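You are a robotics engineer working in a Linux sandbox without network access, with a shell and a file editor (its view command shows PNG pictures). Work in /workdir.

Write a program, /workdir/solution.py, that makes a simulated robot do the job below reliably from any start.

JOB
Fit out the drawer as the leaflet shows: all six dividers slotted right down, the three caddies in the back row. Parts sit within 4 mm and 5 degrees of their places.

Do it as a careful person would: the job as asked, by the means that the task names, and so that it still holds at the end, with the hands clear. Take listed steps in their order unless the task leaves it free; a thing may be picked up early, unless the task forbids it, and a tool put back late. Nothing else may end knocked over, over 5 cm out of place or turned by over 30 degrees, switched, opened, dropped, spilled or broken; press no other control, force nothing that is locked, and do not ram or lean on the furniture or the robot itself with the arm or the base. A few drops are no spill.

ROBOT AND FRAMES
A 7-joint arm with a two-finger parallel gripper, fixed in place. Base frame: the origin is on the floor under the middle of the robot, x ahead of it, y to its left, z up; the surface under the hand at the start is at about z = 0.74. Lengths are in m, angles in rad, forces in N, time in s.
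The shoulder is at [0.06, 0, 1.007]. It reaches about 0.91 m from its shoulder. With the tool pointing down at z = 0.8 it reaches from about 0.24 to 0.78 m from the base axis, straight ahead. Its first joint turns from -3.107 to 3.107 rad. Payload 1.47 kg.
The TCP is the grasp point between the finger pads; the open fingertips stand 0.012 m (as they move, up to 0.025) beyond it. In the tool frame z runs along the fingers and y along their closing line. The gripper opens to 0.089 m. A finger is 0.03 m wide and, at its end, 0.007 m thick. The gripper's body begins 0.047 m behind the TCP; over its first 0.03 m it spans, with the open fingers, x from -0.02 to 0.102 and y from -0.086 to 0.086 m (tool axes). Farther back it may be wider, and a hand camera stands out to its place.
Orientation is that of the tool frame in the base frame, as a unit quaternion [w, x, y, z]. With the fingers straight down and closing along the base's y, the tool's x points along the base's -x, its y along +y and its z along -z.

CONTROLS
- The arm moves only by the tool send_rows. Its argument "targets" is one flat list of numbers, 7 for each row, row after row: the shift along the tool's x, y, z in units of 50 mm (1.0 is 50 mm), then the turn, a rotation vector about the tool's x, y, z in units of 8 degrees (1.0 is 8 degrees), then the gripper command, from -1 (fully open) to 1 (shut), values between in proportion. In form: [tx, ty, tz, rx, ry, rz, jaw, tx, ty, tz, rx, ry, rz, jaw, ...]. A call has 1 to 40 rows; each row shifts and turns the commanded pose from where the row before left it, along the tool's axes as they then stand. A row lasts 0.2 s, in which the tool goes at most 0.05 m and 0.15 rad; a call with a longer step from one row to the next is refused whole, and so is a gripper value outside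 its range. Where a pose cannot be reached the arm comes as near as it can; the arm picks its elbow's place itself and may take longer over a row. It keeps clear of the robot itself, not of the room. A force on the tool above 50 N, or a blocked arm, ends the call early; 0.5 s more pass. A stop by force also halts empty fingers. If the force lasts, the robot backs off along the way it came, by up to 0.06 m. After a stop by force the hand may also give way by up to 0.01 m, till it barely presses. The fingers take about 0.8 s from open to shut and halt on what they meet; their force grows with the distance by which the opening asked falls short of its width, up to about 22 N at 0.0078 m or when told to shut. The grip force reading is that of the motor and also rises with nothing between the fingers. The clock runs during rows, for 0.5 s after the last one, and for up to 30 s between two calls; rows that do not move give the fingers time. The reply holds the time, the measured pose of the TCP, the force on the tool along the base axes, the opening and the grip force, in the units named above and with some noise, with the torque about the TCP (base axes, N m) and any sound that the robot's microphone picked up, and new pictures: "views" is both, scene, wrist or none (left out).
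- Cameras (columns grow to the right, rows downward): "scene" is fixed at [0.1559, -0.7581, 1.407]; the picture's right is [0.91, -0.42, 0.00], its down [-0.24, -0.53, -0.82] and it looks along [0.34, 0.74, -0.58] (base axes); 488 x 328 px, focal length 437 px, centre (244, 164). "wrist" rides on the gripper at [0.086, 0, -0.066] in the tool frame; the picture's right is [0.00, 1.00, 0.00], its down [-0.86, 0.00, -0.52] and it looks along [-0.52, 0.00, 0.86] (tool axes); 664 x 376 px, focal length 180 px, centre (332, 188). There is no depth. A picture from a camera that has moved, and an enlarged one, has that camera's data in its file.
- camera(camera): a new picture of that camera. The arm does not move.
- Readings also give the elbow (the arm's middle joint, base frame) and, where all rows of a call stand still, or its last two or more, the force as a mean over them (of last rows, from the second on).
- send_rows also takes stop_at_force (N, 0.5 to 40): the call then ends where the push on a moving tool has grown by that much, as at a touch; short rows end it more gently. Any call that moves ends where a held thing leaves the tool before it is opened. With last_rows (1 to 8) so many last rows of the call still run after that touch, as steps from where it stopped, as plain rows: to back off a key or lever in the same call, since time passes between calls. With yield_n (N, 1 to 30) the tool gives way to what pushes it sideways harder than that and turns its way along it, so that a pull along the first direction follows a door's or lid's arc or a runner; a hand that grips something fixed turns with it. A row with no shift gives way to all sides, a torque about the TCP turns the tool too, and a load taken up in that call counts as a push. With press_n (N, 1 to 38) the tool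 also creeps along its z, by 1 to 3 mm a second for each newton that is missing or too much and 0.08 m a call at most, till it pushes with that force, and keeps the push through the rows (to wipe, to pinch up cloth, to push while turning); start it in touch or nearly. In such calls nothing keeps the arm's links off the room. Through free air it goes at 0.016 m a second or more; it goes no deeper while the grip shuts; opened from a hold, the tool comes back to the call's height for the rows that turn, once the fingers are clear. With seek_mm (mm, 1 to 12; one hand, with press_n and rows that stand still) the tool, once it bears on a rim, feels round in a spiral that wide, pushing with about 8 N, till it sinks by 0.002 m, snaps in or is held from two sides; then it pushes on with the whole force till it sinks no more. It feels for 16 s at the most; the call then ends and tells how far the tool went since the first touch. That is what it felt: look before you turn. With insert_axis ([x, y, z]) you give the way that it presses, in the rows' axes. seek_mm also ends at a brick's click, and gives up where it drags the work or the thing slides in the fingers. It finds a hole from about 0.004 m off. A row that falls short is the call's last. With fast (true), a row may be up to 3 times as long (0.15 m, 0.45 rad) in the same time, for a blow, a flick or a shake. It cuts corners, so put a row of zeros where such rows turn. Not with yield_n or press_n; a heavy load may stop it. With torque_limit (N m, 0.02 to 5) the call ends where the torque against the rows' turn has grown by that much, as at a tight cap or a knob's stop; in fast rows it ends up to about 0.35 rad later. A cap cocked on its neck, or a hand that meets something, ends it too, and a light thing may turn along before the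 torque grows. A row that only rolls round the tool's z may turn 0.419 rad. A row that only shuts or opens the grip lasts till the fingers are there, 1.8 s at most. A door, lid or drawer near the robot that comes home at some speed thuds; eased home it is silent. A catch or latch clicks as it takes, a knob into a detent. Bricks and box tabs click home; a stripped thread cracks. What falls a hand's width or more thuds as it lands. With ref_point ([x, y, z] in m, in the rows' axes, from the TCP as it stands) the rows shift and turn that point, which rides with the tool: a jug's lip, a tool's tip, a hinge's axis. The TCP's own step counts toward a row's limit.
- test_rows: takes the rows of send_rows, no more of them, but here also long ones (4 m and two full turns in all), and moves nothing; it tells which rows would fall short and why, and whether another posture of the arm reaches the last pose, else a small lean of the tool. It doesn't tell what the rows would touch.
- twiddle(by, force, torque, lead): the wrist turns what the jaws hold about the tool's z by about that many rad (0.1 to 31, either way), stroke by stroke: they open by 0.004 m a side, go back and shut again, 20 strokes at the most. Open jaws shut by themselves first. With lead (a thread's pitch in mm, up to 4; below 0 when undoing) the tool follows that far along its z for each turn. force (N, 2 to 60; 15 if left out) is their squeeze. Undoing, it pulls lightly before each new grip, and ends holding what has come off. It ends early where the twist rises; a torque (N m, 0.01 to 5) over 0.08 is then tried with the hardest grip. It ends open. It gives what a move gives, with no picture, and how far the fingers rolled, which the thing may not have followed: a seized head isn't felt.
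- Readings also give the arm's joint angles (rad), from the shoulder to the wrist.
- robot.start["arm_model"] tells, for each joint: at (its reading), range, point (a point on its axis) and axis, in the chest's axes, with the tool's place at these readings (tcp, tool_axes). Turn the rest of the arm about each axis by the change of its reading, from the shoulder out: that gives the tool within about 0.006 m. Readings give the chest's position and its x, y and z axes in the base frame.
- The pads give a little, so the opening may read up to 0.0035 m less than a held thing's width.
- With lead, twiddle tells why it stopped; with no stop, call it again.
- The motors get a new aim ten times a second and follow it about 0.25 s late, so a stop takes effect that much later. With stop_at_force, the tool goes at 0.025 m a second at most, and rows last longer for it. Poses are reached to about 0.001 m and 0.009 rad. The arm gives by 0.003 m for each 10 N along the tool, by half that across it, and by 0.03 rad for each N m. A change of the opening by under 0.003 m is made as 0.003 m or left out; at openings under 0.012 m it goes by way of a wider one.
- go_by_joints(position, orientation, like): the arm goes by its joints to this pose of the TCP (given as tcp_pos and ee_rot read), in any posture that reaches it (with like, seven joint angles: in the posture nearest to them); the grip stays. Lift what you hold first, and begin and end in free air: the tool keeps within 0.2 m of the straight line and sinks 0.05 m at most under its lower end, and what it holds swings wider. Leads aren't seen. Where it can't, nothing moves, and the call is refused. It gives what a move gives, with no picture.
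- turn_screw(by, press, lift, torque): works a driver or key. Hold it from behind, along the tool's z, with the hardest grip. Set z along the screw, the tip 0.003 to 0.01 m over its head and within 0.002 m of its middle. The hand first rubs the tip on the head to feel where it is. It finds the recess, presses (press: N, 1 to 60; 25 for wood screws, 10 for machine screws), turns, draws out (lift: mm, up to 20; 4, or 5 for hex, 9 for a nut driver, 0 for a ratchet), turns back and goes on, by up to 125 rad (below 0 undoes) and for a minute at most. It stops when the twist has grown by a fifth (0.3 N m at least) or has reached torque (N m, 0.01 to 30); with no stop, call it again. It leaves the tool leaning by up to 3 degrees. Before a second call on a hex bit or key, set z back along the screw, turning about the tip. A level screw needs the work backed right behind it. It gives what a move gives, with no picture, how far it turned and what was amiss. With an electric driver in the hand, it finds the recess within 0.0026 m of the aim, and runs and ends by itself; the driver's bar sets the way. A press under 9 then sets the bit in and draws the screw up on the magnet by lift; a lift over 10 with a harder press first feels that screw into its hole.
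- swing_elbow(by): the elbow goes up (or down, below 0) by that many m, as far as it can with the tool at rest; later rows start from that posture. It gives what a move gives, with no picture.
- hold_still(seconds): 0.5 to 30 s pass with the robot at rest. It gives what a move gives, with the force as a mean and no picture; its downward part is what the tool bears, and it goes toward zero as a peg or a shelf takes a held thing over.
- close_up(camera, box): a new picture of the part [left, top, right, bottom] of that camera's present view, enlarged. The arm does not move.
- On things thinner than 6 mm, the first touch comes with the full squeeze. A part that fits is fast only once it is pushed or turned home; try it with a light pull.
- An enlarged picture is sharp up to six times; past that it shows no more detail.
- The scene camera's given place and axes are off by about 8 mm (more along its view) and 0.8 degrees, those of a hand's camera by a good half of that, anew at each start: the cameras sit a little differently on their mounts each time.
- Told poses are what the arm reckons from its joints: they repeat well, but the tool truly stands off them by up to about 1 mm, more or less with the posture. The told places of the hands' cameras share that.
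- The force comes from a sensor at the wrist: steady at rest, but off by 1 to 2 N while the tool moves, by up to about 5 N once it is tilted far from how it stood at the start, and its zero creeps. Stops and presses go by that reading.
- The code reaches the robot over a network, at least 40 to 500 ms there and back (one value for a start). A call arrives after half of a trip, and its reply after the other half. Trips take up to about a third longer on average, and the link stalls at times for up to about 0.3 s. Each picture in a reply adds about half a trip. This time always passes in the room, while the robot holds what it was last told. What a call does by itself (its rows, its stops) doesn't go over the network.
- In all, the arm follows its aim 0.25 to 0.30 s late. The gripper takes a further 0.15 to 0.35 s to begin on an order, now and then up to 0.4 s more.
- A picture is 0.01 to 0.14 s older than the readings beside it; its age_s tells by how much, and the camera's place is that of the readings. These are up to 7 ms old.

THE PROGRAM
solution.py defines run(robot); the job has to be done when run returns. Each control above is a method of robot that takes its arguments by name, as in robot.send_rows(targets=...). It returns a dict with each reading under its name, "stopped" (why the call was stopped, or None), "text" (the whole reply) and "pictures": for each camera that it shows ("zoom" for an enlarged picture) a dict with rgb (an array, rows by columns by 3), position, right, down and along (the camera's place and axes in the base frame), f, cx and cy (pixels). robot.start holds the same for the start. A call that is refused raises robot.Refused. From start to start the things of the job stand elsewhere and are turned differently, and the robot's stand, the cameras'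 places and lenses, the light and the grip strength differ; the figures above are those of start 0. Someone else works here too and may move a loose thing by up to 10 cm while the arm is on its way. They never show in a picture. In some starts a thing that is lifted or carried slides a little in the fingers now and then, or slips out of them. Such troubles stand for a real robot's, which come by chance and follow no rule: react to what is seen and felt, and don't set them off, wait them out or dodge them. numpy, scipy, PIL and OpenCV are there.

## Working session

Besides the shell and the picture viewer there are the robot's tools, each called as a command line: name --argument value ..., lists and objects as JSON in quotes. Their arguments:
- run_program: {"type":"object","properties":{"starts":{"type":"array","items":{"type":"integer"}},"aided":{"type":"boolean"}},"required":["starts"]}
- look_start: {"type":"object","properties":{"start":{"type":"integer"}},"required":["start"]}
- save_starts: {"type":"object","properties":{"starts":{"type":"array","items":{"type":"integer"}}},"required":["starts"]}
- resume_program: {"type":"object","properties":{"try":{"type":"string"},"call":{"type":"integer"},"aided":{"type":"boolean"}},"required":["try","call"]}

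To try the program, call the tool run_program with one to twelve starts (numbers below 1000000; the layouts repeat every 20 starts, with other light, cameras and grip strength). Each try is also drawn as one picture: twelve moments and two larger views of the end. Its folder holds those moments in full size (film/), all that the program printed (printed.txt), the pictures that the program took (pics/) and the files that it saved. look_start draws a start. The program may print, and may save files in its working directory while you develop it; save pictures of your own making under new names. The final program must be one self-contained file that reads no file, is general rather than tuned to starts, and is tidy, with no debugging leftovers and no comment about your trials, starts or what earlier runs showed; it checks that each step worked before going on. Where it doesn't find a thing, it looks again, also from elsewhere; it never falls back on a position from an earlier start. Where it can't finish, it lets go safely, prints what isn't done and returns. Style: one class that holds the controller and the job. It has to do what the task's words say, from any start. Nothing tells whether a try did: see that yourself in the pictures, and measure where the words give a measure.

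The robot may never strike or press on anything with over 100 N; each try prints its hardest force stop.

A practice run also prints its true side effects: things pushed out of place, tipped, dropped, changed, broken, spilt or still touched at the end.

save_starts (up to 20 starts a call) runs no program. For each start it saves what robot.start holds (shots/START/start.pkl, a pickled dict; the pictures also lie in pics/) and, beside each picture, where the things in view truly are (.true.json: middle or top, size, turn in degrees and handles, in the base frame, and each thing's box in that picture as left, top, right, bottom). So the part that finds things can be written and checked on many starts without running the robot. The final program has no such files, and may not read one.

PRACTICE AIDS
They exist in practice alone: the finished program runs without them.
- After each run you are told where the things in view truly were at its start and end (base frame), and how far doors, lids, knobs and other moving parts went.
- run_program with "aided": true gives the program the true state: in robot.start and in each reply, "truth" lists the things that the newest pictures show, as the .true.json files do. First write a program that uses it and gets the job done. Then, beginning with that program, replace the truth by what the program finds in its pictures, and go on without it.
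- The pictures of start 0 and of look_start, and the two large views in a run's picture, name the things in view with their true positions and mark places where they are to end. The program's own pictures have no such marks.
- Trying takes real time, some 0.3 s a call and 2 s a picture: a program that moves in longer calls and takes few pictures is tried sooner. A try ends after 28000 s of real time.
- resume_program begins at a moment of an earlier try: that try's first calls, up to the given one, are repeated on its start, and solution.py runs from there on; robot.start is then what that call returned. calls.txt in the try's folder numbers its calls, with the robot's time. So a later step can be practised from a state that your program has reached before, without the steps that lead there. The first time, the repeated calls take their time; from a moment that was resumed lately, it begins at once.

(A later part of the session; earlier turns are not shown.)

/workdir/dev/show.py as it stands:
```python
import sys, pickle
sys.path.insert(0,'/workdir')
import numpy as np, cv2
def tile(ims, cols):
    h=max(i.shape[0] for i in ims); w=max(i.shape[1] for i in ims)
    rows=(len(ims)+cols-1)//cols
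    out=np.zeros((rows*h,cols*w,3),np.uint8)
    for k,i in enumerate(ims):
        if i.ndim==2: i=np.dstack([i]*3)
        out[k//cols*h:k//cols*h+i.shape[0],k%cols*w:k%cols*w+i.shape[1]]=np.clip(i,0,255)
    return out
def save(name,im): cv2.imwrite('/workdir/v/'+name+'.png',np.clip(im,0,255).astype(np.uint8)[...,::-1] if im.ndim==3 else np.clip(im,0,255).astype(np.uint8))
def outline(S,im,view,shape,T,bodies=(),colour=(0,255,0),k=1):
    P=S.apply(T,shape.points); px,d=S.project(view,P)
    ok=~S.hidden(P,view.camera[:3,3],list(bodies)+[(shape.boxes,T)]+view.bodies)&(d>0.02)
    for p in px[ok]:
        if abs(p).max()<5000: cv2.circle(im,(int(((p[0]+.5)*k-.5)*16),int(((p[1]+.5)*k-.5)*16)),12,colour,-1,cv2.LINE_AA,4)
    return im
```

```bash
cd /workdir; sed -n 830,1280p solution.py
```

```text
CAMERA_IN_TOOL = pose((0.0863, 0, -0.066)) @ pose(turn=(0, -0.5439, 0)) @ pose(turn=(0, 0, np.pi / 2))
PICTURE = np.array([664, 376])
ROW_UNITS = np.array([50 * MM] * 3 + [8 * DEG] * 3)
ROW_RESOLUTION = np.array([0.1 * MM] * 3 + [0.01 * DEG] * 3)
NEAREST, REACH = 0.27, 0.63  # of the tool to the base's axis; of the wrist from the shoulder
MAX_TILT = 61 * DEG
OPEN, RELEASE = 0.018, 0.012  # the opening that goes round a divider; how much wider the fingers go to let go
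BACK = 0.045  # length of the straight way to and from a grip
CARRY = 0.11  # height of a carried part above the board
SLIDE_STEP, SAG = 0.0025, np.array([0, 0, -MM])  # how a sliding part is followed in a plan
DRAWER_PLAY = 0.022  # how far the drawer can slide sideways without meeting a holder
ATTEMPTS = 30
WOOD = np.array([-0.28, -0.28])  # a part's tint until it has been seen

# Poses of the hand over the drawer (x, y, z, turn, lean) that show where its camera sits, and spots to look at.
CALIBRATION_POSES = [(0, 0, 0.25, 0, 0), (0, 0.18, 0.22, 0, 15), (0, 0, 0.22, 70, 10), (-0.03, 0, 0.18, 0, 35),
                     (0, 0, 0.22, -70, 10), (0, -0.18, 0.22, 0, 15)]
LOOKOUTS = [(0, 0.235), (0, -0.235), (0, 0.33), (0, -0.33), (0.15, 0), (-0.15, 0)]

# Where a part can be left in between, in the drawer's frame: standing on a wall, or on two crossing dividers.
WALLS = [upright((0.02, 0.144, RIM)), upright((0.02, -0.144, RIM)), upright((0.124, 0, RIM), np.pi / 2),
         upright((-0.124, 0, RIM), np.pi / 2)]
CROSSING = upright((0, COLUMN, FLOOR + HEIGHT))

# Where a divider can lie flat on the drawer and on what is in it by then: x, y, z, yaw and the bed's fall to the back.
BEDS = {
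    LONG.name: [(-0.058, 0.112, 0.0735, 32, 0.063), (0.07, 0.09, RIM, -45, 0)],
    FULL.name: [(-0.005, COLUMN, 0.0722, 0, 0.046), (-0.03, 0, RIM, 90, 0)],
    MIDDLE.name: [(-0.075, 0.033, 0.0715, 32, 0.118), (-0.035, 0, FLOOR + HEIGHT, 50, 0)],
    SHORT.name: [(ROW / 2, COLUMN, FLOOR + HEIGHT, 0, 0)],
}


class Job:
    """The robot's controller and the job. A RuntimeError spoils one attempt; a LookupError ends the job."""

    def __init__(self, robot):
        self.robot = robot
        self.take(robot.start)
        self.aim = self.tool.copy()
        self.jaw = -1.0
        self.fell_short = False
        self.shoulder = np.array(robot.start["chest position"]) + robot.start["arm_model"]["point"][0]
        self.focal = robot.start["pictures"]["wrist"]["f"]
        self.mount = np.eye(4)
        self.board = self.drawer = self.drawer_place = None
        self.holders = []
        self.parts = [Record(shape=shape, place=place, pose=None, stand=None, tint=WOOD, lost=True, done=False,
                             tried=[], strokes=[], presses=0, slides=0) for shape, place in STEPS]
        self.held = None

    # ------------------------------------------------------------ moving

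    def take(self, reply):
        w, x, y, z = reply["ee_rot"]
        self.reply, self.tool = reply, pose(reply["tcp_pos"], Rotation.from_quat([x, y, z, w]).as_rotvec())

    def bearing(self, T):
        return np.arctan2(T[1, 3] - self.shoulder[1], T[0, 3] - self.shoulder[0])

    def wrist_angle(self, T):
        return wrap(heading_of(T) - self.bearing(T))

    def stretch(self, tools):
        """How far the wrist is from the shoulder at each of the tool poses."""
        offset = tools[..., :3, 3] - 0.247 * tools[..., :3, 2] - self.shoulder
        along = (offset * tools[..., :3, 2]).sum(-1)
        return np.hypot(along, np.linalg.norm(np.cross(offset, tools[..., :3, 2]), axis=-1) - 0.076)

    def path(self, goals, step=0.035, turn_step=0.12):
        """Poses through the goals. The tool turns the way that doesn't wind up the wrist."""
        poses = [goals[0]]
        for a, b in zip(goals, goals[1:]):
            turn = self.wrist_angle(b) - self.wrist_angle(a) + wrap(self.bearing(b) - self.bearing(a))
            rest, shift = untwist(inverse(upright((0, 0, 0), turn) @ a) @ b)[3:], b[:3, 3] - a[:3, 3]
            count = int(max(np.linalg.norm(shift) / step, (abs(turn) + np.linalg.norm(rest)) / turn_step)) + 1
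            for k in np.arange(1, count + 1) / count:
                poses.append(upright((0, 0, 0), k * turn) @ a @ pose(turn=k * rest))
                poses[-1][:3, 3] = a[:3, 3] + k * shift
        return poses

    def rows(self, poses):
        """The rows through the poses. Each makes up for the rounding of the one before."""
        now, targets = poses[0], []
        for goal in poses[1:]:
            step = np.round(untwist(inverse(now) @ goal) / ROW_RESOLUTION) * ROW_RESOLUTION
            now, targets = now @ twist(step), targets + (step / ROW_UNITS).tolist() + [self.jaw]
        return targets

    def reachable(self, *goals):
        try:
            reply = self.robot.test_rows(targets=self.rows(self.path([self.aim, *goals], 0.25, 0.5)))
        except self.robot.Refused:
            return False
        return "every row is in reach" in reply["text"]

    def move(self, *goals, step=0.035, **options):
        """Goes through the goals; tells whether nothing stopped it."""
        poses = self.path([self.aim, *goals], step)
        for first in range(0, len(poses) - 1, 40):
            leg = poses[first:first + 41]
            self.take(self.robot.send_rows(targets=self.rows(leg), views="none", **options))
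            self.aim = self.tool.copy() if self.reply["stopped"] or "out of reach" in self.reply["text"] else leg[-1]
            if self.reply["stopped"]:
                return False
        return True

    def travel(self, *goals, **options):
        """Goes through free air and makes sure that it got there."""
        if not self.move(*goals, **options):
            self.fell_short = "robot's body" in self.reply["stopped"]
            raise RuntimeError(self.reply["stopped"])
        if not self.is_at(goals[-1]):
            self.take(self.robot.hold_still(seconds=1.0))
        if not self.is_at(goals[-1]):
            self.aim, self.fell_short = self.tool.copy(), True
            raise RuntimeError("the arm fell short")
        self.aim = self.aim @ twist(0.2 * untwist(inverse(goals[-1]) @ self.tool))

    def is_at(self, T):
        miss = np.abs(untwist(inverse(T) @ self.tool))
        return miss[:3].max() < 4 * MM and miss[3:].max() < 0.04

    def leaflet_top(self, points):
        """For each point, up to which height it might meet the leaflet, which leans back behind the board."""
        beyond = apply(inverse(self.board), points)[..., 0] - LEAFLET_FOOT
        return self.board[2, 3] + np.minimum(2 * beyond, LEAFLET_HEIGHT)

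    def route(self, start, end, load=None):
        """The way from start to end on which the hand, and a part that it holds, pass over everything."""
        points = hand_points(OPEN)[::7]
        if load:
            points = np.r_[points, apply(load.pose, load.part.shape.edges[:, 0])]
        top = max(heights(thing.shape, thing.pose).max() for thing in self.things(load and load.part))
        swept = np.array([apply(raised(T, -T[2, 3]), points) for T in self.path([start, end], 0.1, 0.2)])
        height = (np.maximum(top + (0.03 if load else 0.045), self.leaflet_top(swept)) - swept[..., 2]).max()
        return [raised(T, max(height - T[2, 3], 0)) for T in (start, end)] + [end]

    def go_over(self, T):
        self.travel(*self.route(self.aim, T, self.held))

    def go_by_joints(self, T):
        x, y, z, w = Rotation.from_matrix(T[:3, :3]).as_quat()
        like = [float(q) for q in (self.bearing(T), -0.2, 0, 2.0, 0, 1.3, -self.wrist_angle(T))]
        self.take(self.robot.go_by_joints(position=T[:3, 3].tolist(), orientation=[w, x, y, z], like=like))
        self.aim = self.tool.copy()

    def unwind(self):
        """Brings the arm back to its usual posture, high up and near its base, where the hand has room to swing."""
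        home = upright((0, 0, TABLE_Z + 0.33), self.bearing(self.board)) @ hand_down((0.4, 0, 0), 0, 20 * DEG)
        self.move(raised(self.aim, max(TABLE_Z + 0.25 - self.aim[2, 3], 0)), home)
        self.go_by_joints(home)
        self.fell_short = False

    def grip(self, opening):
        self.jaw = float(1 - 2 * opening / FULL_OPENING)
        self.take(self.robot.send_rows(targets=[0.0] * 6 + [self.jaw], views="none"))

    # ------------------------------------------------------------ looking

    def view_of(self, picture, on_hand=True):
        axes = np.array([picture[key] for key in ("right", "down", "along")]).T
        told = pose(picture["position"], Rotation.from_matrix(axes).as_rotvec())
        tool = told @ inverse(CAMERA_IN_TOOL)
        return Record(image=cv2.GaussianBlur(picture["rgb"].astype(np.float32), (0, 0), 0.7), told=told, tool=tool,
                      camera=told @ self.mount if on_hand else told, focal=picture["f"],
                      centre=np.array([picture["cx"], picture["cy"]]) - 0.5,
                      bodies=[(hand_boxes(self.reply["opening"]), tool)] * on_hand)

    def look(self, box=None):
        if box is None:
            return self.view_of(self.robot.camera(camera="wrist")["pictures"]["wrist"])
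        return self.view_of(self.robot.close_up(camera="wrist", box=[int(b) for b in box])["pictures"]["zoom"])

    def look_at(self, points):
        """An enlarged picture of the part of the view that the points take up."""
        wide = Record(camera=self.tool @ CAMERA_IN_TOOL @ self.mount, focal=self.focal, centre=PICTURE / 2)
        pixels = np.clip(project(wide, points)[0], 0, PICTURE)
        middle, half = (pixels.max(0) + pixels.min(0)) / 2, (pixels.max(0) - pixels.min(0)) / 2 + 12
        half = PICTURE * np.clip((half / PICTURE).max(), 0.15, 0.5)
        middle = np.clip(middle, half, PICTURE - half)
        return self.look(np.r_[middle - half, middle + half])

    def go_to_see(self, eye, heading):
        """Puts the camera at eye, or as near to it as the reach allows."""
        inward = upright((0, 0, 0), self.bearing(pose(eye)))[:3, 0] * -0.01
        steps, leans = np.array(list(product(range(-12, 25), range(15, 56, 5)))).T
        tools = np.array([hand_down(eye + k * inward, heading, lean * DEG) for k, lean in zip(steps, leans)])
        tools = tools @ pose(-CAMERA_IN_TOOL[:3, 3])
        beyond = np.maximum(self.stretch(tools) - REACH, NEAREST - np.linalg.norm(tools[:, :2, 3], axis=1))
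        self.go_over(tools[np.argmin(leans + 4 * np.abs(steps) + 1e5 * np.maximum(beyond, 0))])

    def views_round(self, spot):
        """Three pictures of the spot's surroundings, from different places."""
        frame, views = upright(spot, self.bearing(pose(spot))), []
        for x, y in ((-0.03, 0), (0.04, -0.08), (0.04, 0.08)):
            eye = apply(frame, np.array((x, y, 0.24)))
            self.go_to_see(eye, self.bearing(pose(eye)))
            views.append(self.look_at(apply(frame, np.array([(-0.14, 0, 0), (0.14, 0, 0), (0, -0.2, 0), (0, 0.2, 0)]))))
        return views

    def things(self, *but):
        """The drawer, the holders on its board and the parts whose places are known."""
        parts = [part for part in self.parts if not part.lost and not any(part is other for other in but)]
        return [Record(shape=DRAWER, pose=self.drawer)] + self.holders + parts

    def in_drawer(self, part):
        """The part's middle in the drawer's frame."""
        return apply(inverse(self.drawer), middle_of(part))

    def dividers(self):
        return [part for part in self.parts if part.shape is not CADDY]

    def is_divided(self):
        return all(part.done for part in self.dividers())

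    # ------------------------------------------------------------ finding the drawer and the parts

    def drawer_guesses(self):
        for name, picture in self.robot.start["pictures"].items():
            yield spot_drawer(self.view_of(picture, on_hand=name == "wrist"))
        height = self.robot.start["tcp_pos"][2]
        for bearing in np.array((0, 45, -45, 90, -90)) * DEG:
            self.go_by_joints(upright((0, 0, height), bearing) @ hand_down((0.4, 0, 0), 0, 30 * DEG))
            yield spot_drawer(self.look())

    def find_drawer(self):
        """Finds the drawer, and from six looks at it where the hand's camera truly sits."""
        for guess in self.drawer_guesses():
            if guess.support < 0.6:
                continue
            frame = upright((*guess.pose[:2, 3], TABLE_Z + BOARD), self.bearing(guess.pose))
            views, sightings = [], []
            for k, (x, y, z, turn, lean) in enumerate(CALIBRATION_POSES):
                T = frame @ hand_down((x, y, z), turn * DEG, lean * DEG)
                if k:
                    self.move(T)
                else:
                    self.go_by_joints(T)
                view = self.look()
                seen = spot_drawer(view)
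                if seen.support > 0.65 and np.linalg.norm(seen.pose[:3, 3] - frame[:3, 3]) < 0.08:
                    views.append(view)
                    sightings.append(seen)
                elif not k:
                    break
            if len(views) >= 4:
                mount, drawer, quality = solve_mount(views, sightings)
                if quality > 0.7:
                    self.mount, self.board, self.drawer = mount, drawer, drawer
                    return
        raise LookupError("the drawer is nowhere to be seen")

    def follow_drawer(self, views, guess=None):
        """Brings the poses of the drawer and of the parts in it up to date; tells whether the views show it.

        The drawer is loose, and the arm's reckoning is off by a different amount in each posture.
        """
        shape, merged = (DIVIDED, self.dividers()) if self.is_divided() else (DRAWER, [])
        bodies = bodies_of(self.things(self.held and self.held.part, *merged)[1:])
        bodies += [(self.held.part.shape.boxes, self.held_pose())] if self.held else []
        offset = inverse(self.board) @ (self.drawer if guess is None else guess)
        guess = self.board @ upright((*offset[:2, 3], 0), yaw_of(offset))
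        grids = {0: span(0.006, MM), 1: span(0.006, MM), 2: span(0.004, MM)}
        seen = fit(views, shape, snap(views, shape, guess, bodies, grids, np.eye(4)), bodies, SLIDING)
        if seen.error[:3].max() > 0.6 * MM:
            seen = fit(views, shape, self.drawer, bodies, STILL)
        if seen.support < 0.65 or seen.count < 80:
            return False
        self.drawer = seen.pose
        for part in self.parts:
            if part.done:
                part.pose = self.drawer @ part.place
        return True

    def aim_at_drawer(self):
        """Checks the grip and sees where the drawer is, both through the same camera at the same moment."""
        views = self.check_grip(), self.look()
        if not self.follow_drawer(views):
            guess = spot_drawer(views[1])
            if not guess.support or not self.follow_drawer(views, guess.pose):
                raise RuntimeError("the drawer can't be made out")

    def lookouts(self):
        return [apply(self.drawer, np.array((x, y, HEIGHT))) for x, y in LOOKOUTS]

    def survey(self):
        """Looks all round the drawer until every part is found."""
        for spot in self.lookouts():
            missing = [part for part in self.parts if part.lost]
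            if not missing:
                return
            views = self.views_round(spot)
            found = find_standing(views, spot, [part.shape for part in missing], self.things(), self.drawer[2, 3])
            for seen in found:
                part = next(part for part in missing if part.lost and part.shape is seen.shape)
                part.pose, part.stand, part.lost = seen.pose, seen.pose, False
                part.tint = np.median(tints(views, part.shape, part.pose, bodies_of(found)), axis=0)
                if part.shape is not CADDY:
                    self.holders.append(Record(shape=holder_shape(part.shape), pose=part.pose))

    def inspect(self, part):
        """Looks at the part from both sides, with the hand turned as it will grip; tells whether the part is there."""
        shape, views, plan, heading = part.shape, [], self.plan(part), yaw_of(part.pose)
        if plan:
            heading = heading_of(part.pose @ plan.grasp)
        elif np.cos(heading - self.bearing(part.pose)) < 0:
            heading += np.pi
        for side in (-1, 1):
            eye = apply(upright(middle_of(part), heading), np.array((0.3 * shape.length, side * 0.05, 0.2)))
            self.go_to_see(eye, heading)
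            views.append(self.look_at(apply(part.pose, shape.points)))
        self.follow_drawer(views)
        others = self.things(part)
        grids = {0: span(0.005, MM), 1: span(0.005, MM), 2: span(0.004, MM)}
        guess = snap(views, shape, part.pose, bodies_of(others), grids, np.eye(4))
        seen = refine(views, shape, guess, others, FREE, flips(shape), doubt=0.8)
        part.lost = seen.support < 0.65
        if not part.lost:
            part.pose = seen.pose
        return not part.lost

    def search(self, part):
        """Finds a part that fell or was moved: first round where it last was, then all round the drawer."""
        spots = self.lookouts()
        if part.pose is not None:
            last = np.r_[middle_of(part)[:2], self.drawer[2, 3] + HEIGHT / 2]
            spots = [last] + sorted(spots, key=lambda spot: np.linalg.norm(spot - last))
        for spot in spots:
            views = self.views_round(spot)
            self.follow_things(views)
            found = find_lost(views, spot, part, self.things(), self.board)
            if found:
                part.pose = found[0].pose
                if self.inspect(part):
                    return
        raise LookupError(f"the {part.shape.name} is nowhere to be seen")

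    def follow_things(self, views):
        """Brings up to date the poses of the drawer and of the loose parts, which may rock in their holders."""
        self.follow_drawer(views)
        grids = {0: span(0.003, MM), 1: span(0.002, MM), 3: span(0.12, 0.015)}
        for part in self.parts:
            if not part.lost and not part.done:
                bodies = bodies_of(self.things(part))
                guess = snap(views, part.shape, part.pose, bodies, grids, np.eye(4))
                seen = fit(views, part.shape, guess, bodies, NUDGED)
                if seen.support > 0.65 and seen.count > len(part.shape.points) / 2:
                    part.pose = seen.pose

    # ------------------------------------------------------------ planning

    def clear(self, tool, opening, things, floor, margin=MM):
        """Whether the hand has room at that pose."""
        points = apply(tool, hand_points(opening))
        return points[:, 2].min() > floor and not inside(points, bodies_of(things), margin).any()

    def within_reach(self, tools):
        """Whether the arm reaches each of the tool poses and the way to it from above."""
        ways = np.array([tools, backed(tools, BACK), backed(tools, BACK)])
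        ways[2, ..., 2, 3] = self.drawer[2, 3] + 0.16
        return self.stretch(ways).max(0) < REACH

    def promising(self, tools, openings, things):
        """A quick first test of many tool poses, by their tilt, their reach and a few of the hand's points."""
        passed = (tools[:, 2, 2] < -np.cos(MAX_TILT)) & self.within_reach(tools)
        for opening, stride in product(np.unique(openings[passed]), (101, 23)):
            group = np.flatnonzero(passed & (openings == opening))
            points = hand_points(opening)[::stride] @ tools[group, :3, :3].transpose(0, 2, 1)
            points += tools[group, None, :3, 3]
            hits = inside(points.reshape(-1, 3), bodies_of(things), MM).reshape(points.shape[:2])
            passed[group] = ~(hits | (points[..., 2] < TABLE_Z)).any(1)
        return passed

    def fingertips_at(self, point, yaw):
        """The tool poses within reach that put the shut fingertips at the point, square to the yaw, best first."""
        tools = [backed(hand_down(point, yaw + k * np.pi / 2, lean * DEG), FINGERTIP)
                 for lean in (0, 15, 30, 45) for k in range(4)]
        tools.sort(key=lambda T: T[2, 2] + 0.02 * self.wrist_angle(T) ** 2)
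        return filter(self.within_reach, tools)

    def plan(self, part):
        """For a part that stands: the tool's pose on it and which way round it is to go in. None if there is no way."""
        shape, place, options, floor = part.shape, part.place, [], self.drawer[2, 3]
        if tilt_of(part.pose) > 15 * DEG:
            return None
        turns = [np.eye(4)] + [HALF_TURN] * (not shape.cut_end)
        offsets = (0, 0.021, 0.03) if shape is MIDDLE else (0,)
        for lean, side, along, turn in product((0, 10, 20, 30, 40, 45), turns, offsets, turns):
            grasp = side @ hand_down((along, 0, shape.height - shape.grip_depth), 0, lean * DEG)
            tools = part.pose @ grasp, self.drawer @ place @ turn @ grasp
            stretch = max(self.stretch(raised(T, height)) for T in tools for height in (0, CARRY))
            winding = sum(self.wrist_angle(T) ** 2 for T in tools)
            cost = lean + 1000 * along + 5000 * max(stretch - REACH, 0) + 3 * winding
            options.append((cost, grasp, place @ turn, tools))
        for _, grasp, goal, (take, put) in sorted(options, key=lambda option: option[0]):
            if self.clear(take, OPEN, self.things(), floor) and self.clear(put, OPEN, self.things(part), floor):
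                return Record(grasp=grasp, goal=goal)
        return None

    def resting_places(self, part):
        """Where a part may be left: upright, or lying ready to be turned again. It may be let go of at a slope."""
        shape, turns, level = part.shape, (np.eye(4), HALF_TURN), [np.eye(4)]
        stands = [(other.shape, other.stand) for other in self.parts if other.stand is not None]
        gaps = [stand @ pose((side * (0.064 - shape.length / 2), 0, 0))
                for kind, stand in stands if kind is LONG for side in (-1, 1)]
        if shape is CADDY:
            spots = gaps + [stand for kind, stand in stands if kind is CADDY]
            spots += [self.drawer @ CROSSING] * self.is_divided()
            sides = [pose(turn=(0, turn, 0)) @ pose((0, 0, -shape.rim / 2)) for turn in (-np.pi / 2, np.pi / 2)]
            spots = [spot @ upright((0, 0, 0), k * np.pi / 2) for spot in spots for k in range(4)]
            options = product(spots, level + sides, level)
        else:
            flat = pose(turn=(-np.pi / 2, 0, 0)) @ pose((0, 0, -HEIGHT / 2))
            beds = [self.drawer @ pose((x, s * y, z), (0, fall, 0)) @ upright((0, 0, 0), s * yaw * DEG)
                    for x, y, z, yaw, fall in BEDS[shape.name] for s in (1, -1)]
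            slopes = level + [pose(turn=(-35 * DEG, 0, 0))] + [pose(turn=(0, 35 * DEG, 0))] * (shape is SHORT)
            options = chain(product(gaps + [self.drawer @ wall for wall in WALLS], turns, level),
                            product([bed @ turn for bed in gaps + beds for turn in turns], flat @ turns, slopes))
        for spot, way, slope in options:
            ends, begins = (spot @ raised(T, -heights(shape, T).min()) for T in (way, slope @ way))
            is_free = not inside(apply(raised(ends, 2 * MM), shape.skin), bodies_of(self.things(part)), MM).any()
            if is_free and apart(shape, ends, part.pose) > 0.02:
                yield Record(shape=shape, pose=begins, settled=ends, is_upright=tilt_of(ends) < 0.1)

    def has_way(self, tool, opening, width, part):
        """Whether the hand can come to that pose, shut to the width and leave, keeping off shirts and leaflet."""
        body = apply(tool, hand_points(opening)[hand_points(opening)[:, 2] < -0.047])
        if (body[:, 2] < np.maximum(self.board[2, 3] + 0.03, self.leaflet_top(body))).any():
            return False
        floor, others = min(self.board[2, 3], heights(part.shape, part.pose).min()), self.things(part)
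        ways = [backed(tool, d) for d in (0, 0.015, 0.03, BACK)] + [raised(backed(tool, BACK), h) for h in (0.02, 0.05)]
        return (all(self.clear(T, opening, others + [part], floor) for T in ways)
                and all(self.clear(tool, round(gap, 3), others, floor) for gap in np.arange(width, opening, 0.015))
                and all(self.clear(raised(tool, h), opening, others, floor) for h in (0.01, 0.025, 0.05)))

    def in_cloth(self, tools):
        """For each tool pose, how deep the fingertips dip in beyond the board's ends, where the shirts lie."""
        _, y, z, _ = (inverse(self.board) @ tools @ (0, 0, FINGERTIP, 1)).T
        return np.where((y < BOARD_ENDS[0] + 0.015) | (y > BOARD_ENDS[1] - 0.015), np.maximum(CLOTH_TOP - z, 0), 0)

    @contextmanager
    def supposing(self, part, T):
        """Lets plans be made as if the part stood at T."""
        actual, part.pose = part.pose, T
        yield
        part.pose = actual

    def rescues(self, part, last=False, shunned=()):
        """Holds on a part that lies awkwardly, each with a place to leave it; the best come first.
```

```bash
cd /workdir; sed -n 1280,1727p solution.py
```

```text
        """Holds on a part that lies awkwardly, each with a place to leave it; the best come first.

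        Places from which the job can go on are preferred. The last rescue of a series keeps clear of the shirts and
        leaves the part upright. The places keep well away from the shunned things.
        """
        holds, others, options = holds_on(part.shape.pinches), self.things(part), []
        takes = part.pose @ np.array([hold.approach for hold in holds])
        kept = np.flatnonzero(self.promising(takes, np.array([hold.opening for hold in holds]), others + [part]))
        if not len(kept):
            return
        holds, takes = [holds[k] for k in kept], takes[kept]
        grasps, costs, widths = (np.array([getattr(hold, key) for hold in holds]) for key in ("grasp", "cost", "width"))
        costs += [30 * np.sum([resembles(take, before) for before in part.tried]) for take in takes]
        rests = [rest for rest in self.resting_places(part)
                 if (rest.is_upright or not last) and not is_near(rest, shunned)]
        for n, rest in enumerate(rests):
            puts = rest.pose @ grasps
            tilts = np.arccos(np.clip(-np.array([takes, puts])[..., 2, 2], -1, 1))
            dips = self.in_cloth(takes) + self.in_cloth(puts)
            rest_cost = 100 * tilt_of(rest.pose) + 200 * (rest.pose[2, 3] - TABLE_Z)
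            totals = costs + rest_cost + 25 * (tilts ** 2).sum(0) + 4000 * dips
            passed = self.promising(puts, widths + RELEASE, others) & (last * dips == 0)
            options += [(totals[k], k, n) for k in np.flatnonzero(passed)]

        @lru_cache(None)
        def can_take(k):
            return self.has_way(takes[k], holds[k].opening, widths[k], part)

        @lru_cache(None)
        def leads_on(n):
            with self.supposing(part, rests[n].settled):
                return bool(self.plan(part) if rests[n].is_upright else next(self.rescues(part, True), None))

        for wanted, (_, k, n) in product((True,) if last else (True, False), sorted(options)):
            if can_take(k) and leads_on(n) == wanted:
                with self.supposing(part, rests[n].pose):
                    can_put = self.has_way(part.pose @ grasps[k], widths[k] + RELEASE, widths[k], part)
                if can_put:
                    yield holds[k], rests[n]

    def plan_rescue(self, part, *limits):
        """The best of the rescues that the arm can follow, or None."""
        for hold, rest in islice(self.rescues(part, *limits), 60):
            take, put = part.pose @ hold.approach, rest.pose @ hold.grasp
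            load = Record(part=part, pose=inverse(hold.grasp))
            if self.reachable(*self.route(self.aim, backed(take, BACK)), take, *self.route(take, put, load)):
                return part, hold, rest
        return None

    def plan_room(self, part):
        """For a part that is hemmed in: a rescue that sets the nearest loose neighbour aside, or None."""
        others = [other for other in self.parts
                  if not (other is part or other.done or other.lost) and is_near(other, [part])]
        others.sort(key=lambda other: np.linalg.norm(middle_of(other) - middle_of(part)))
        return next(filter(None, (self.plan_rescue(other, True, [part]) for other in others)), None)

    def first_stroke(self, part, strokes):
        """The first of the strokes of the shut fingers that has room all along, or None.

        Strokes of one kind are tried in one direction from one place no more than twice.
        """
        floor, others = heights(part.shape, part.pose).min(), self.things(part)
        for margin, stroke in product((2.5 * MM, MM), strokes):
            poses = self.path([stroke.start, *stroke.way], 0.012)
            direction = unit((poses[-1] - poses[0])[:3, 3])
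            stroke.mark = np.r_[middle_of(part) / 0.02, 2 * direction, stroke.feel.get("press_n", 0)]
            repeats = sum(np.linalg.norm(stroke.mark - before) < 1 for before in part.strokes)
            if (repeats < 2 and self.has_way(stroke.start, 0, 0, part)
                    and all(self.clear(T, 0, others, floor, margin) and self.stretch(T) < REACH for T in poses)):
                return stroke
        return None

    def pushes(self, part, shift):
        """Strokes that push the part from behind by the shift, best first."""
        frame = upright(middle_of(part), np.arctan2(shift[1], shift[0]))
        rear = apply(inverse(frame) @ part.pose, part.shape.points)[:, 0].min() - 0.02
        low, options = heights(part.shape, part.pose).min(), []
        fingers = np.unique(hand_points(0)[np.abs(hand_points(0)[:, 1]) < 0.011], axis=0)
        for aside, height in product(span(0.024, 0.002), (0.003, 0.009, 0.015, 0.022, 0.03, 0.04)):
            point = np.r_[apply(frame, np.array((rear, aside, 0)))[:2], low + height]
            for tool in self.fingertips_at(point, yaw_of(frame)):
                points = apply(pose(0.015 * unit(shift)) @ tool, fingers)
                touch = apply(inverse(frame), points[inside(points, bodies_of([part]), -1.7 * MM)])
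                if len(touch) > 1:
                    cost = np.hypot(touch[:, 1].mean(), touch[:, 2].mean() + 0.01) + 0.05 * tool[2, 2]
                    options.append((cost + 0.003 * self.wrist_angle(tool) ** 2 - 0.002 * np.log(len(touch)), tool))
        motion, recoil = pose(shift + 0.02 * unit(shift)), 0.004 * unit(shift)
        return [Record(start=tool, way=[motion @ tool], recoil=recoil, feel={"stop_at_force": 5})
                for _, tool in sorted(options, key=lambda option: option[0])]

    def drags(self, part, motion):
        """Strokes that press on a lying divider and take it along through the motion, best first."""
        if part.shape is CADDY or abs(part.pose[2, 1]) < np.cos(30 * DEG):
            return []
        spots = [middle_of(part) + (0, 0, height) for height in (0.008, 0.013)]
        return [Record(start=T, way=[T] * 5 + [motion @ T], recoil=np.zeros(3), feel={"press_n": 4})
                for spot in spots for T in self.fingertips_at(spot, yaw_of(part.pose)) if T[2, 2] < -0.8]

    def slides(self, part, step):
        """The poses that the part takes up if it is slid by one such step after another, till something stops it."""
        points = np.concatenate([surface(box, 0.005) for box in part.shape.boxes])
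        bodies = bodies_of(self.things(part)) + [(GROUND, self.board)]
        track, middles = [eased(points, part.pose, bodies)], [middle_of(part)]
        while len(track) < 4 or (middles[-1] - middles[-4]) @ step > step @ step / 2:
            track.append(eased(points, pose(step + SAG) @ track[-1], bodies))
            middles.append(apply(track[-1], points.mean(0)))
            if (np.abs(apply(inverse(self.board), middles[-1])[:2]) > WORK_AREA).any():
                return track[:-1]
        return track

    def fallen(self, part, T):
        """Where the part comes to rest from T if no friction holds it."""
        with self.supposing(part, T):
            return self.slides(part, SAG)[-1]

    def is_free(self, part, T):
        """Whether the fingers could get at the part if it were at T."""
        with self.supposing(part, T):
            return bool(self.plan(part) or next(self.rescues(part), None))

    def plan_shove(self, part):
        """For a part that the fingers can't get round: a short push, or else a drag, to where they can, or None."""
        ways = [upright((0, 0, 0), yaw_of(self.board) + k * np.pi / 4)[:3, 0] for k in (0, 4, 2, 6, 1, 3, 5, 7)]
        tracks = [self.slides(part, SLIDE_STEP * way) for way in ways[:8 if self.drags(part, np.eye(4)) else 4]]

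        @lru_cache(None)
        def helps(k, steps):
            return self.is_free(part, tracks[k][steps]) and self.is_free(part, self.fallen(part, tracks[k][steps]))

        options = product((2, 4, 8, 14, 20, 28, 36, 46, 56, 68, 82), (True, False), enumerate(tracks))
        for steps, by_push, (k, track) in sorted(options, key=lambda option: option[0] - 40 * option[1]):
            if steps < len(track) and (not by_push or k < 4 and steps > 2) and helps(k, steps):
                shift = steps * SLIDE_STEP * ways[k]
                strokes = self.pushes(part, shift) if by_push else self.drags(part, pose(shift))
                if stroke := self.first_stroke(part, strokes):
                    return stroke
        return None

    def plan_upend(self, part):
        """For a short divider flat in a cell: the stroke that stands it on end against the cell's wall, or None.

        The fingertip presses it against the wall and swings it up. If it lies askew, it is first dragged straight.
        """
        x, y, z = self.in_drawer(part)
        if part.shape is not SHORT or z > FLOOR + THICK or not -0.118 < x < ROW or abs(y) > 0.138:
            return None
        wall, yaw = (-0.118, 0) if part.pose[:3, 0] @ self.drawer[:3, 0] > 0 else (ROW - THICK / 2, np.pi)
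        frame = self.drawer @ upright((wall, 2 * COLUMN * round(y / (2 * COLUMN)), FLOOR), yaw)
        (x, y, _), skew = apply(inverse(frame), middle_of(part)), yaw_of(inverse(frame) @ part.pose)
        if x > SHORT.length / 2 + 0.02 or abs(skew) > 5 * DEG:
            motion = frame @ upright((SHORT.length / 2 + 0.008, 0, 0)) @ inverse(frame @ upright((x, y, 0), skew))
            return self.first_stroke(part, self.drags(part, motion))
        y += 0.006 * part.pose[:3, 2] @ frame[:3, 1]
        hand = min((hand_down((0.007, y, FINGERTIP), side * np.pi / 2) for side in (-1, 1)),
                   key=lambda T: abs(self.wrist_angle(frame @ T)))
        arc = [(0, x + SHORT.length / 2 + 0.008)]
        arc += [(angle, SHORT.length - 0.0025 - 0.003 * np.sin(angle)) for angle in np.arange(0, 97, 4) * DEG]
        tips = [(r * np.cos(a) + THICK / 2 * np.sin(a), 0, r * np.sin(a) + THICK / 2 * np.cos(a)) for a, r in arc]
        start, *way = (frame @ pose(tip) @ hand for tip in tips)
        return self.first_stroke(part, [Record(start=start, way=way, recoil=np.zeros(3), feel={"stop_at_force": 25})])

    # ------------------------------------------------------------ handling

    def take_hold(self, part, grasp, width, opening, *way):
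        """Goes down the way gently and shuts the fingers on the part."""
        self.grip(opening)
        self.go_over(way[0])
        if not self.move(*way[1:], stop_at_force=6):
            self.travel(way[-2], step=0.01)
            raise RuntimeError(f"the fingers met something on their way to the {part.shape.name}")
        self.held = Record(part=part, origin=part.pose, rest=None, pose=inverse(grasp), width=width,
                           unloaded=self.reply["force"][2])
        self.grip(0)
        if self.reply["opening"] < 0.003:
            raise RuntimeError(f"the fingers didn't shut on the {part.shape.name}")

    def pick_up(self, part, grasp):
        self.take_hold(part, grasp, THICK, OPEN, part.pose @ raised(grasp, BACK), part.pose @ grasp)
        self.held.pose = between_pads(inverse(self.tool) @ part.pose)
        view = self.look(self.grip_box())
        self.held.pose = settle_in_hand(view, part.shape, self.held.pose)
        self.held.seen = see_in_hand(view, part.shape, self.held.pose).pose
        self.lift(*((0.006, 0.025, 0.06) if self.is_slotted(part) else (0.02,)))
        self.travel(raised(self.aim, max(self.drawer[2, 3] + CARRY - heights(part.shape, self.held_pose()).min(), 0)))
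        self.check_grip()

    def lift(self, *stages):
        """Lifts the held part by stages. If weight or width tell that more than the part comes along, puts it back."""
        start, held = self.aim, self.held
        for height in stages:
            if not self.move(raised(start, height), step=0.008):
                raise RuntimeError(self.reply["stopped"])
            is_heavy = held.unloaded - self.reply["force"][2] > 5
            is_amiss = height == stages[-1] and abs(self.reply["opening"] - held.width) > 0.7 * MM + 0.05 * held.width
            if is_heavy or is_amiss:
                self.move(start, step=0.005, **({} if is_heavy else {"stop_at_force": 6}))
                held.part.presses = 0
                self.let_go(self.held_pose())
                raise RuntimeError(f"the {held.part.shape.name} didn't come up freely")

    def press_home(self, part):
        """Presses on the higher end of a part that has stuck in its place; that also frees a wedged divider."""
        shape, part.presses = part.shape, part.presses + 1
        end = 0 if shape is CADDY else np.copysign(0.35 * shape.length, part.pose[2, 0])
        top = apply(part.pose, np.array((end, 0, shape.height)))
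        tool = next(self.fingertips_at(top, yaw_of(part.pose)), None)
        if tool is None:
            raise RuntimeError(f"the {shape.name} is out of reach")
        self.grip(0)
        self.go_over(raised(tool, 0.015))
        self.move(raised(tool, self.drawer[2, 3] + FLOOR + shape.height - top[2] - 0.004), step=0.003, stop_at_force=15)
        self.travel(raised(tool, 0.03))

    def rescue(self, part, hold, rest):
        """Lifts a part that lies awkwardly, to be put down at rest."""
        take = part.pose @ hold.approach
        part.tried.append(take)
        way = raised(backed(take, BACK), 0.02), backed(take, BACK), take
        self.take_hold(part, hold.grasp, hold.width, hold.opening, *way)
        self.lift(0.015, 0.04, 0.075)
        self.held.rest = rest

    def shove(self, part, stroke):
        """Moves a part with a stroke of the shut fingers, after which it has to be found again."""
        part.strokes.append(stroke.mark)
        self.grip(0)
        self.go_over(raised(backed(stroke.start, BACK), 0.02))
        if self.move(backed(stroke.start, BACK), stroke.start, stop_at_force=5):
            self.move(*stroke.way, step=0.004, **stroke.feel)
            part.pose, part.lost = pose((self.tool - stroke.start)[:3, 3] * (1, 1, 0)) @ part.pose, True
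            self.move(pose(-stroke.recoil) @ self.aim)
        self.move(backed(self.aim, BACK), step=0.015)
        self.aim = self.tool.copy()

    def lies_by_drawer(self, part):
        return SIDE < abs(self.in_drawer(part)[1]) < SIDE + 0.05

    def slide_drawer(self, part):
        """Takes the drawer by a side wall and slides it a little way from the part, or, the next time, back again."""
        away = self.drawer @ pose((0, -np.copysign(DRAWER_PLAY, self.in_drawer(part)[1]), 0))
        goal, self.drawer_place = (away, self.drawer) if self.drawer_place is None else (self.drawer_place, None)
        motion, floor, opening = goal @ inverse(self.drawer), self.drawer[2, 3], OPEN + THICK
        riders = [other for other in self.parts if not other.lost and np.abs(self.in_drawer(other)[:2]).max() < SIDE]
        spots = apply(self.drawer, np.array(list(product((-ROW / 2, ROW / 2), (-0.144, 0.144), (RIM - 0.008,)))))
        tool = next((T for spot in spots for T in self.fingertips_at(spot, yaw_of(self.drawer))
                     if self.clear(T, opening, self.things(), floor)
                     and self.clear(motion @ T, opening, self.things(*riders)[1:], floor)), None)
        part.slides += 1
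        if tool is None:
            raise RuntimeError("the fingers can't get at the drawer's walls")
        self.grip(opening)
        self.go_over(backed(tool, BACK))
        if self.move(tool, stop_at_force=6):
            self.grip(0)
            if self.move(motion @ tool, step=0.003, stop_at_force=20):
                lag = (self.aim - self.tool)[:3, 3] * (1, 1, 0)
                self.move(pose(lag) @ self.aim, step=0.003, stop_at_force=10)
            motion = pose((self.tool - tool)[:3, 3] * (1, 1, 0))
            self.drawer, part.lost = motion @ self.drawer, not any(part is rider for rider in riders)
            for rider in riders:
                rider.pose = motion @ rider.pose
            self.move(motion @ tool)
            self.grip(opening)
        self.travel(backed(self.aim, BACK), step=0.015)

    def held_pose(self):
        return self.tool @ self.held.pose

    def grip_box(self):
        return (166, 0, 498, 188) if self.held.part.shape.length > 0.15 else (133, 30, 531, 255)

    def check_grip(self):
        """Makes sure that the part still sits in the fingers as it did."""
        shape = self.held.part.shape
        if self.reply["opening"] < 0.003:
            raise RuntimeError(f"the {shape.name} slipped out")
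        view = self.look(self.grip_box())
        seen = see_in_hand(view, shape, self.held.seen)
        top = np.array([(x, 0, shape.height) for x in (0, min(shape.length / 2, 0.1) * np.sign(seen.pose[0, 0]))])
        slide = np.linalg.norm(apply(seen.pose, top) - apply(self.held.seen, top), axis=1).max()
        if slide > 0.0032 or seen.support < 0.65:
            raise RuntimeError(f"the {shape.name} slid in the fingers")
        return view

    def insert(self, goal):
        """Lowers the held part into its place, wiggling it till it finds the opening.

        A divider goes in one end first and feels for the bottom of that end's groove.
        """
        shape = self.held.part.shape
        half, deep, wiggle = shape.length / 2, RIM - FLOOR, np.arange(1, 11) / 10
        tilt, lead = (0, 0) if shape is CADDY else (0.031, 0.0017)
        swings = (0.0006 + 0.006 * half) * np.array([1, -1] * 4 + [1, 0])

        def at(depth, along, tilt=0.0, aside=0.0, yaw=0.0):
            end = pose((along - half, aside, deep - depth), (0, -tilt, yaw))
            return self.drawer @ goal @ end @ pose((half, 0, 0)) @ inverse(self.held.pose)

        def offset(x):
            return apply(inverse(self.drawer @ goal) @ self.held_pose(), np.array((x, 0, 0))) - (x, 0, 0)

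        def feel(*goals, force=6):
            return self.move(*goals, step=0.0007, stop_at_force=force)

        for along in np.array((0, -1.3, 1.3)) * MM * np.copysign(1, goal[0, 0]):
            for height in (CARRY - RIM, 0.008):
                self.travel(at(-height, along + lead, tilt))
                self.aim_at_drawer()
            self.travel(at(-0.003, along + lead, tilt))
            if shape is CADDY:
                feel(*[at(0.009 * t - 0.002, along + 0.0008 * np.cos(25 * t), aside=0.0008 * np.sin(25 * t))
                       for t in np.linspace(0, 1, 25)])
            else:
                feel(*[at(0.007 * t - 0.003, along + lead, tilt, aside=swing) for t, swing in zip(wiggle, swings)])
                feel(at(0.004, along + lead, tilt))
                self.move(at(0.004, along - 0.0022, tilt), step=0.0004, stop_at_force=2.5)
                along = offset(-half)[0] + 0.6 * MM
                feel(*[at(0.004, along, tilt * (1 - t), yaw=swing / shape.length) for t, swing in zip(wiggle, swings)])
            if feel(at(0.01, along), force=8):
                self.check_grip()
                self.move(at(deep + 0.003, along), step=0.005, stop_at_force=10)
                return self.let_go(self.held_pose())
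            self.lift(0.025)
            self.check_grip()
        raise RuntimeError(f"the {shape.name} doesn't go in")

    def let_go(self, where):
        self.grip(min(self.reply["opening"] + RELEASE, FULL_OPENING))
        self.held.part.pose, self.held = where, None
        self.travel(backed(self.aim, BACK), step=0.015)

    def parking_place(self):
        """Where to stand a part that has slid in the fingers: where it came from, or else on the nearest free spot."""
        held, now = self.held, self.held_pose()
        if apart(held.part.shape, raised(held.origin, now[2, 3] - held.origin[2, 3]), now) < 0.02:
            return held.origin
        spots = [rest.pose for rest in self.resting_places(held.part) if rest.is_upright]
        spots += [held.origin] * (held.part.shape is CADDY)

        def cost(spot):
            return apart(held.part.shape, spot, now) + 50 * max(self.stretch(spot @ inverse(held.pose)) - REACH, 0)

        return min(spots, default=held.origin, key=cost)

    def put_down(self):
        """Leaves the hand empty."""
        if self.held and self.reply["opening"] < 0.003:
            self.held.part.pose, self.held.part.lost, self.held = self.held_pose(), True, None
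        if self.held:
            rest, self.held.rest = self.held.rest, None
            spot = rest.pose if rest else self.parking_place()
            tool = spot @ inverse(self.held.pose)
            self.go_over(raised(tool, BACK))
            self.move(raised(tool, -0.012), step=0.005, stop_at_force=8)
            self.let_go(rest.settled if rest else spot)
        if abs(self.reply["opening"] - OPEN) > 0.004:
            self.grip(OPEN)

    # ------------------------------------------------------------ the steps

    def is_within(self, part, limits):
        """Whether no corner of the part is farther from its place than the limits, along, across and up."""
        corners = part.shape.edges[:, 0]
        gaps = [np.abs(apply(inverse(self.drawer @ part.place @ twin) @ part.pose, corners) - corners).max(0)
                for twin in [np.eye(4)] + [HALF_TURN] * (not part.shape.cut_end)]
        return any((gap < limits).all() for gap in gaps)

    def is_home(self, part):
        """Whether the part is down in its place. The grooves hide a divider's ends, and also keep them right."""
        return self.is_within(part, (0.006, 0.0035, 0.0025))

    def is_slotted(self, part):
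        """Whether the part is in its place, though perhaps not down."""
        return self.is_within(part, (0.01, 0.005, 0.052))

    def do_step(self, shape, place):
        """Puts the nearest spare part of that shape in its place, and sees that it is there."""
        target = (self.drawer @ place)[:3, 3]
        part = min((part for part in self.parts if part.shape is shape and not part.done),
                   key=lambda part: np.inf if part.pose is None else np.linalg.norm(middle_of(part) - target))
        part.place = place
        reason = "it keeps slipping"
        for _ in range(ATTEMPTS):
            try:
                if self.fell_short:
                    self.unwind()
                self.put_down()
                if abs(self.reply["joint angles"][4]) > np.pi / 2:
                    self.unwind()
                if part.lost or not self.inspect(part):
                    self.search(part)
                is_home, is_aside = self.is_home(part), self.drawer_place is not None
                if is_home and not is_aside:
                    part.done, part.pose = True, self.drawer @ place
                    return
                if is_home:
                    self.slide_drawer(part)
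                elif self.is_slotted(part) and part.presses < 3:
                    self.press_home(part)
                elif plan := self.plan(part):
                    part.presses = 0
                    self.pick_up(part, plan.grasp)
                    self.insert(plan.goal)
                elif plan := self.plan_rescue(part):
                    self.rescue(*plan)
                elif plan := self.plan_upend(part) or self.plan_shove(part):
                    self.shove(part, plan)
                elif not is_aside and self.lies_by_drawer(part) and part.slides < 5:
                    self.slide_drawer(part)
                elif plan := self.plan_room(part):
                    self.rescue(*plan)
                elif is_aside:
                    self.slide_drawer(part)
                else:
                    raise LookupError(f"the fingers can't get at the {shape.name}")
            except (RuntimeError, self.robot.Refused) as trouble:
                reason = trouble
                print(f"Trying the {shape.name} again: {trouble}.")
        raise LookupError(f"the {shape.name} could not be put in: {reason}")

    def withdraw(self):
        """Leaves what the hand holds on something firm and lifts the hand clear."""
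        with suppress(RuntimeError, self.robot.Refused):
            self.put_down()
        with suppress(RuntimeError, self.robot.Refused):
            if self.held:
                self.move(raised(self.aim, -0.2), stop_at_force=5)
                self.let_go(self.held_pose())
            self.move(raised(self.aim, max(TABLE_Z + 0.2 - self.aim[2, 3], 0)))

    def run(self):
        done = 0
        try:
            self.find_drawer()
            self.grip(OPEN)
            with suppress(RuntimeError):
                self.survey()
            for shape, place in STEPS:
                self.do_step(shape, place)
                done += 1
            print("All six dividers and three caddies are in their places.")
        except (LookupError, self.robot.Refused) as trouble:
            self.withdraw()
            print(f"Stopped: {trouble}. Not put in: {', '.join(shape.name for shape, _ in STEPS[done:])}.")


def run(robot):
    Job(robot).run()
```

```bash
cd /workdir; ls runs/050_start32 | head; ls runs/050_start32/pics | head -8; ls runs/050_start32/pics | wc -l; cat runs/050_start32/printed.txt; sed -n 38,60p runs/050_start32/calls.txt | cut -c1-200; cat runs/050_start32/pics/044*.json; cat dev/tilep.py; ls dev
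```

```text
calls.txt
film
film.png
pics
printed.txt
solution.py
000_scene.json
000_scene.png
000_wrist.json
000_wrist.png
002_wrist.json
002_wrist.png
005_wrist.json
005_wrist.png
304
Trying the long divider again: the long divider slid in the fingers.
Trying the long divider again: the long divider slid in the fingers.
Trying the long divider again: the long divider slid in the fingers.
Trying the long divider again: the long divider slid in the fingers.
Trying the long divider again: the long divider slid in the fingers.
Trying the long divider again: the long divider slid in the fingers.
All six dividers and three caddies are in their places.
38 73.6 s send_rows
39 75.8 s send_rows
40 77.0 s send_rows
41 78.4 s send_rows
42 80.2 s send_rows
43 80.3 s close_up
44 81.9 s send_rows
45 82.0 s close_up
46 84.5 s send_rows
47 84.5 s close_up
48 86.2 s send_rows
49 86.2 s close_up
50 88.3 s send_rows
51 88.3 s close_up
52 110.5 s send_rows
53 110.6 s close_up
54 112.2 s send_rows
55 112.3 s close_up
56 113.2 s send_rows
57 114.8 s send_rows
58 117.2 s send_rows
59 119.4 s send_rows
60 119.5 s close_up
{"position": [0.318, 0.5085, 0.8574], "right": [0.7097, -0.7045, -0.0045], "down": [-0.6024, -0.6102, 0.5146], "along": [-0.3653, -0.3625, -0.8575], "f": 360.7, "cx": 332.0, "cy": 376.0, "age_s": 0.041}"""tilep.py RUN n n n: tile pictures of a release run by call number"""
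import sys, glob, cv2
from show import *
ims=[]
for a in sys.argv[1:]:
    if '_' in a: run=a; continue
    f=glob.glob(f'/workdir/runs/{run}/pics/{int(a):03d}_*.png')[0]; im=cv2.imread(f); cv2.putText(im,run+' '+a,(4,14),0,0.5,(255,255,0),1); ims.append(im[...,::-1])
save('a',tile(ims,3 if len(ims)!=4 else 2))
addtint.py
build.sh
cache_022_start5.npy
cache_022_start7.npy
cache_022_start8.npy
cache_023_start22.npy
cache_023_start27.npy
cache_026_start21.npy
cache_029_start21.npy
cache_039_start1.npy
cache_039_start4.npy
cache_039_start8.npy
cache_046_start12:137.npy
cache_046_start12:331.npy
cache_046_start12:50.npy
cache_046_start18:1020.npy
cache_046_start18:155.npy
cache_046_start18:241.npy
cache_046_start18:464.npy
cache_046_start18:50.npy
cache_046_start18:724.npy
cache_046_start5:665.npy
cache_046_start5:98.npy
cache_047_start12:147.npy
cache_047_start12:60.npy
cache_047_start1:375.npy
cache_047_start1:498.npy
cache_047_start1:684.npy
cache_047_start7.npy
cache_047_start7:138.npy
cache_047_start7:410.npy
cache_047_start7:50.npy
cache_047_start7:564.npy
cache_047_start7:651.npy
chk.py
core.py
data.py
drop1.py
drop2.py
drop3.py
drop4.py
drop5.py
dropposes.pkl
drops.pkl
ev.sh
exp1.py
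exp2.py
exp3.py
exp4.py
exp5.py
exp6.py
exp7.py
fit1.py
fit2.pkl
fit2.py
fit3.pkl
fit3.py
fit4.py
fitcaddy.py
geo.py
grip.py
job.py
job_v1.py
job_v2.py
job_v3.py
job_v4.py
job_v5.py
job_v6.py
job_v7.py
lib.py
lib_v1.py
lib_v2.py
lib_v3.py
lib_v4.py
lib_v5.py
lib_v6.py
lib_v7.py
mkdrops.py
mksearch.py
o1.py
pics.py
port.py
port2.py
port3.py
proto.py
release.py
release1.py
show.py
sim.py
simdrops.pkl
state.py
strokes.py
sum.py
t1.py
t10.py
t11.py
t12.py
t13.py
t14.py
t15.py
t16.py
t17.py
t18.py
t19.py
t2.py
t20.py
t21.py
t22.py
t23.py
t24.py
t25.py
t3.py
t30.py
t31.py
t32.py
t33.py
t34.py
t35.py
t36.py
t4.py
t5.py
t6.py
t7.py
t8.py
t9.py
tap.py
tilep.py
tr.sh
```

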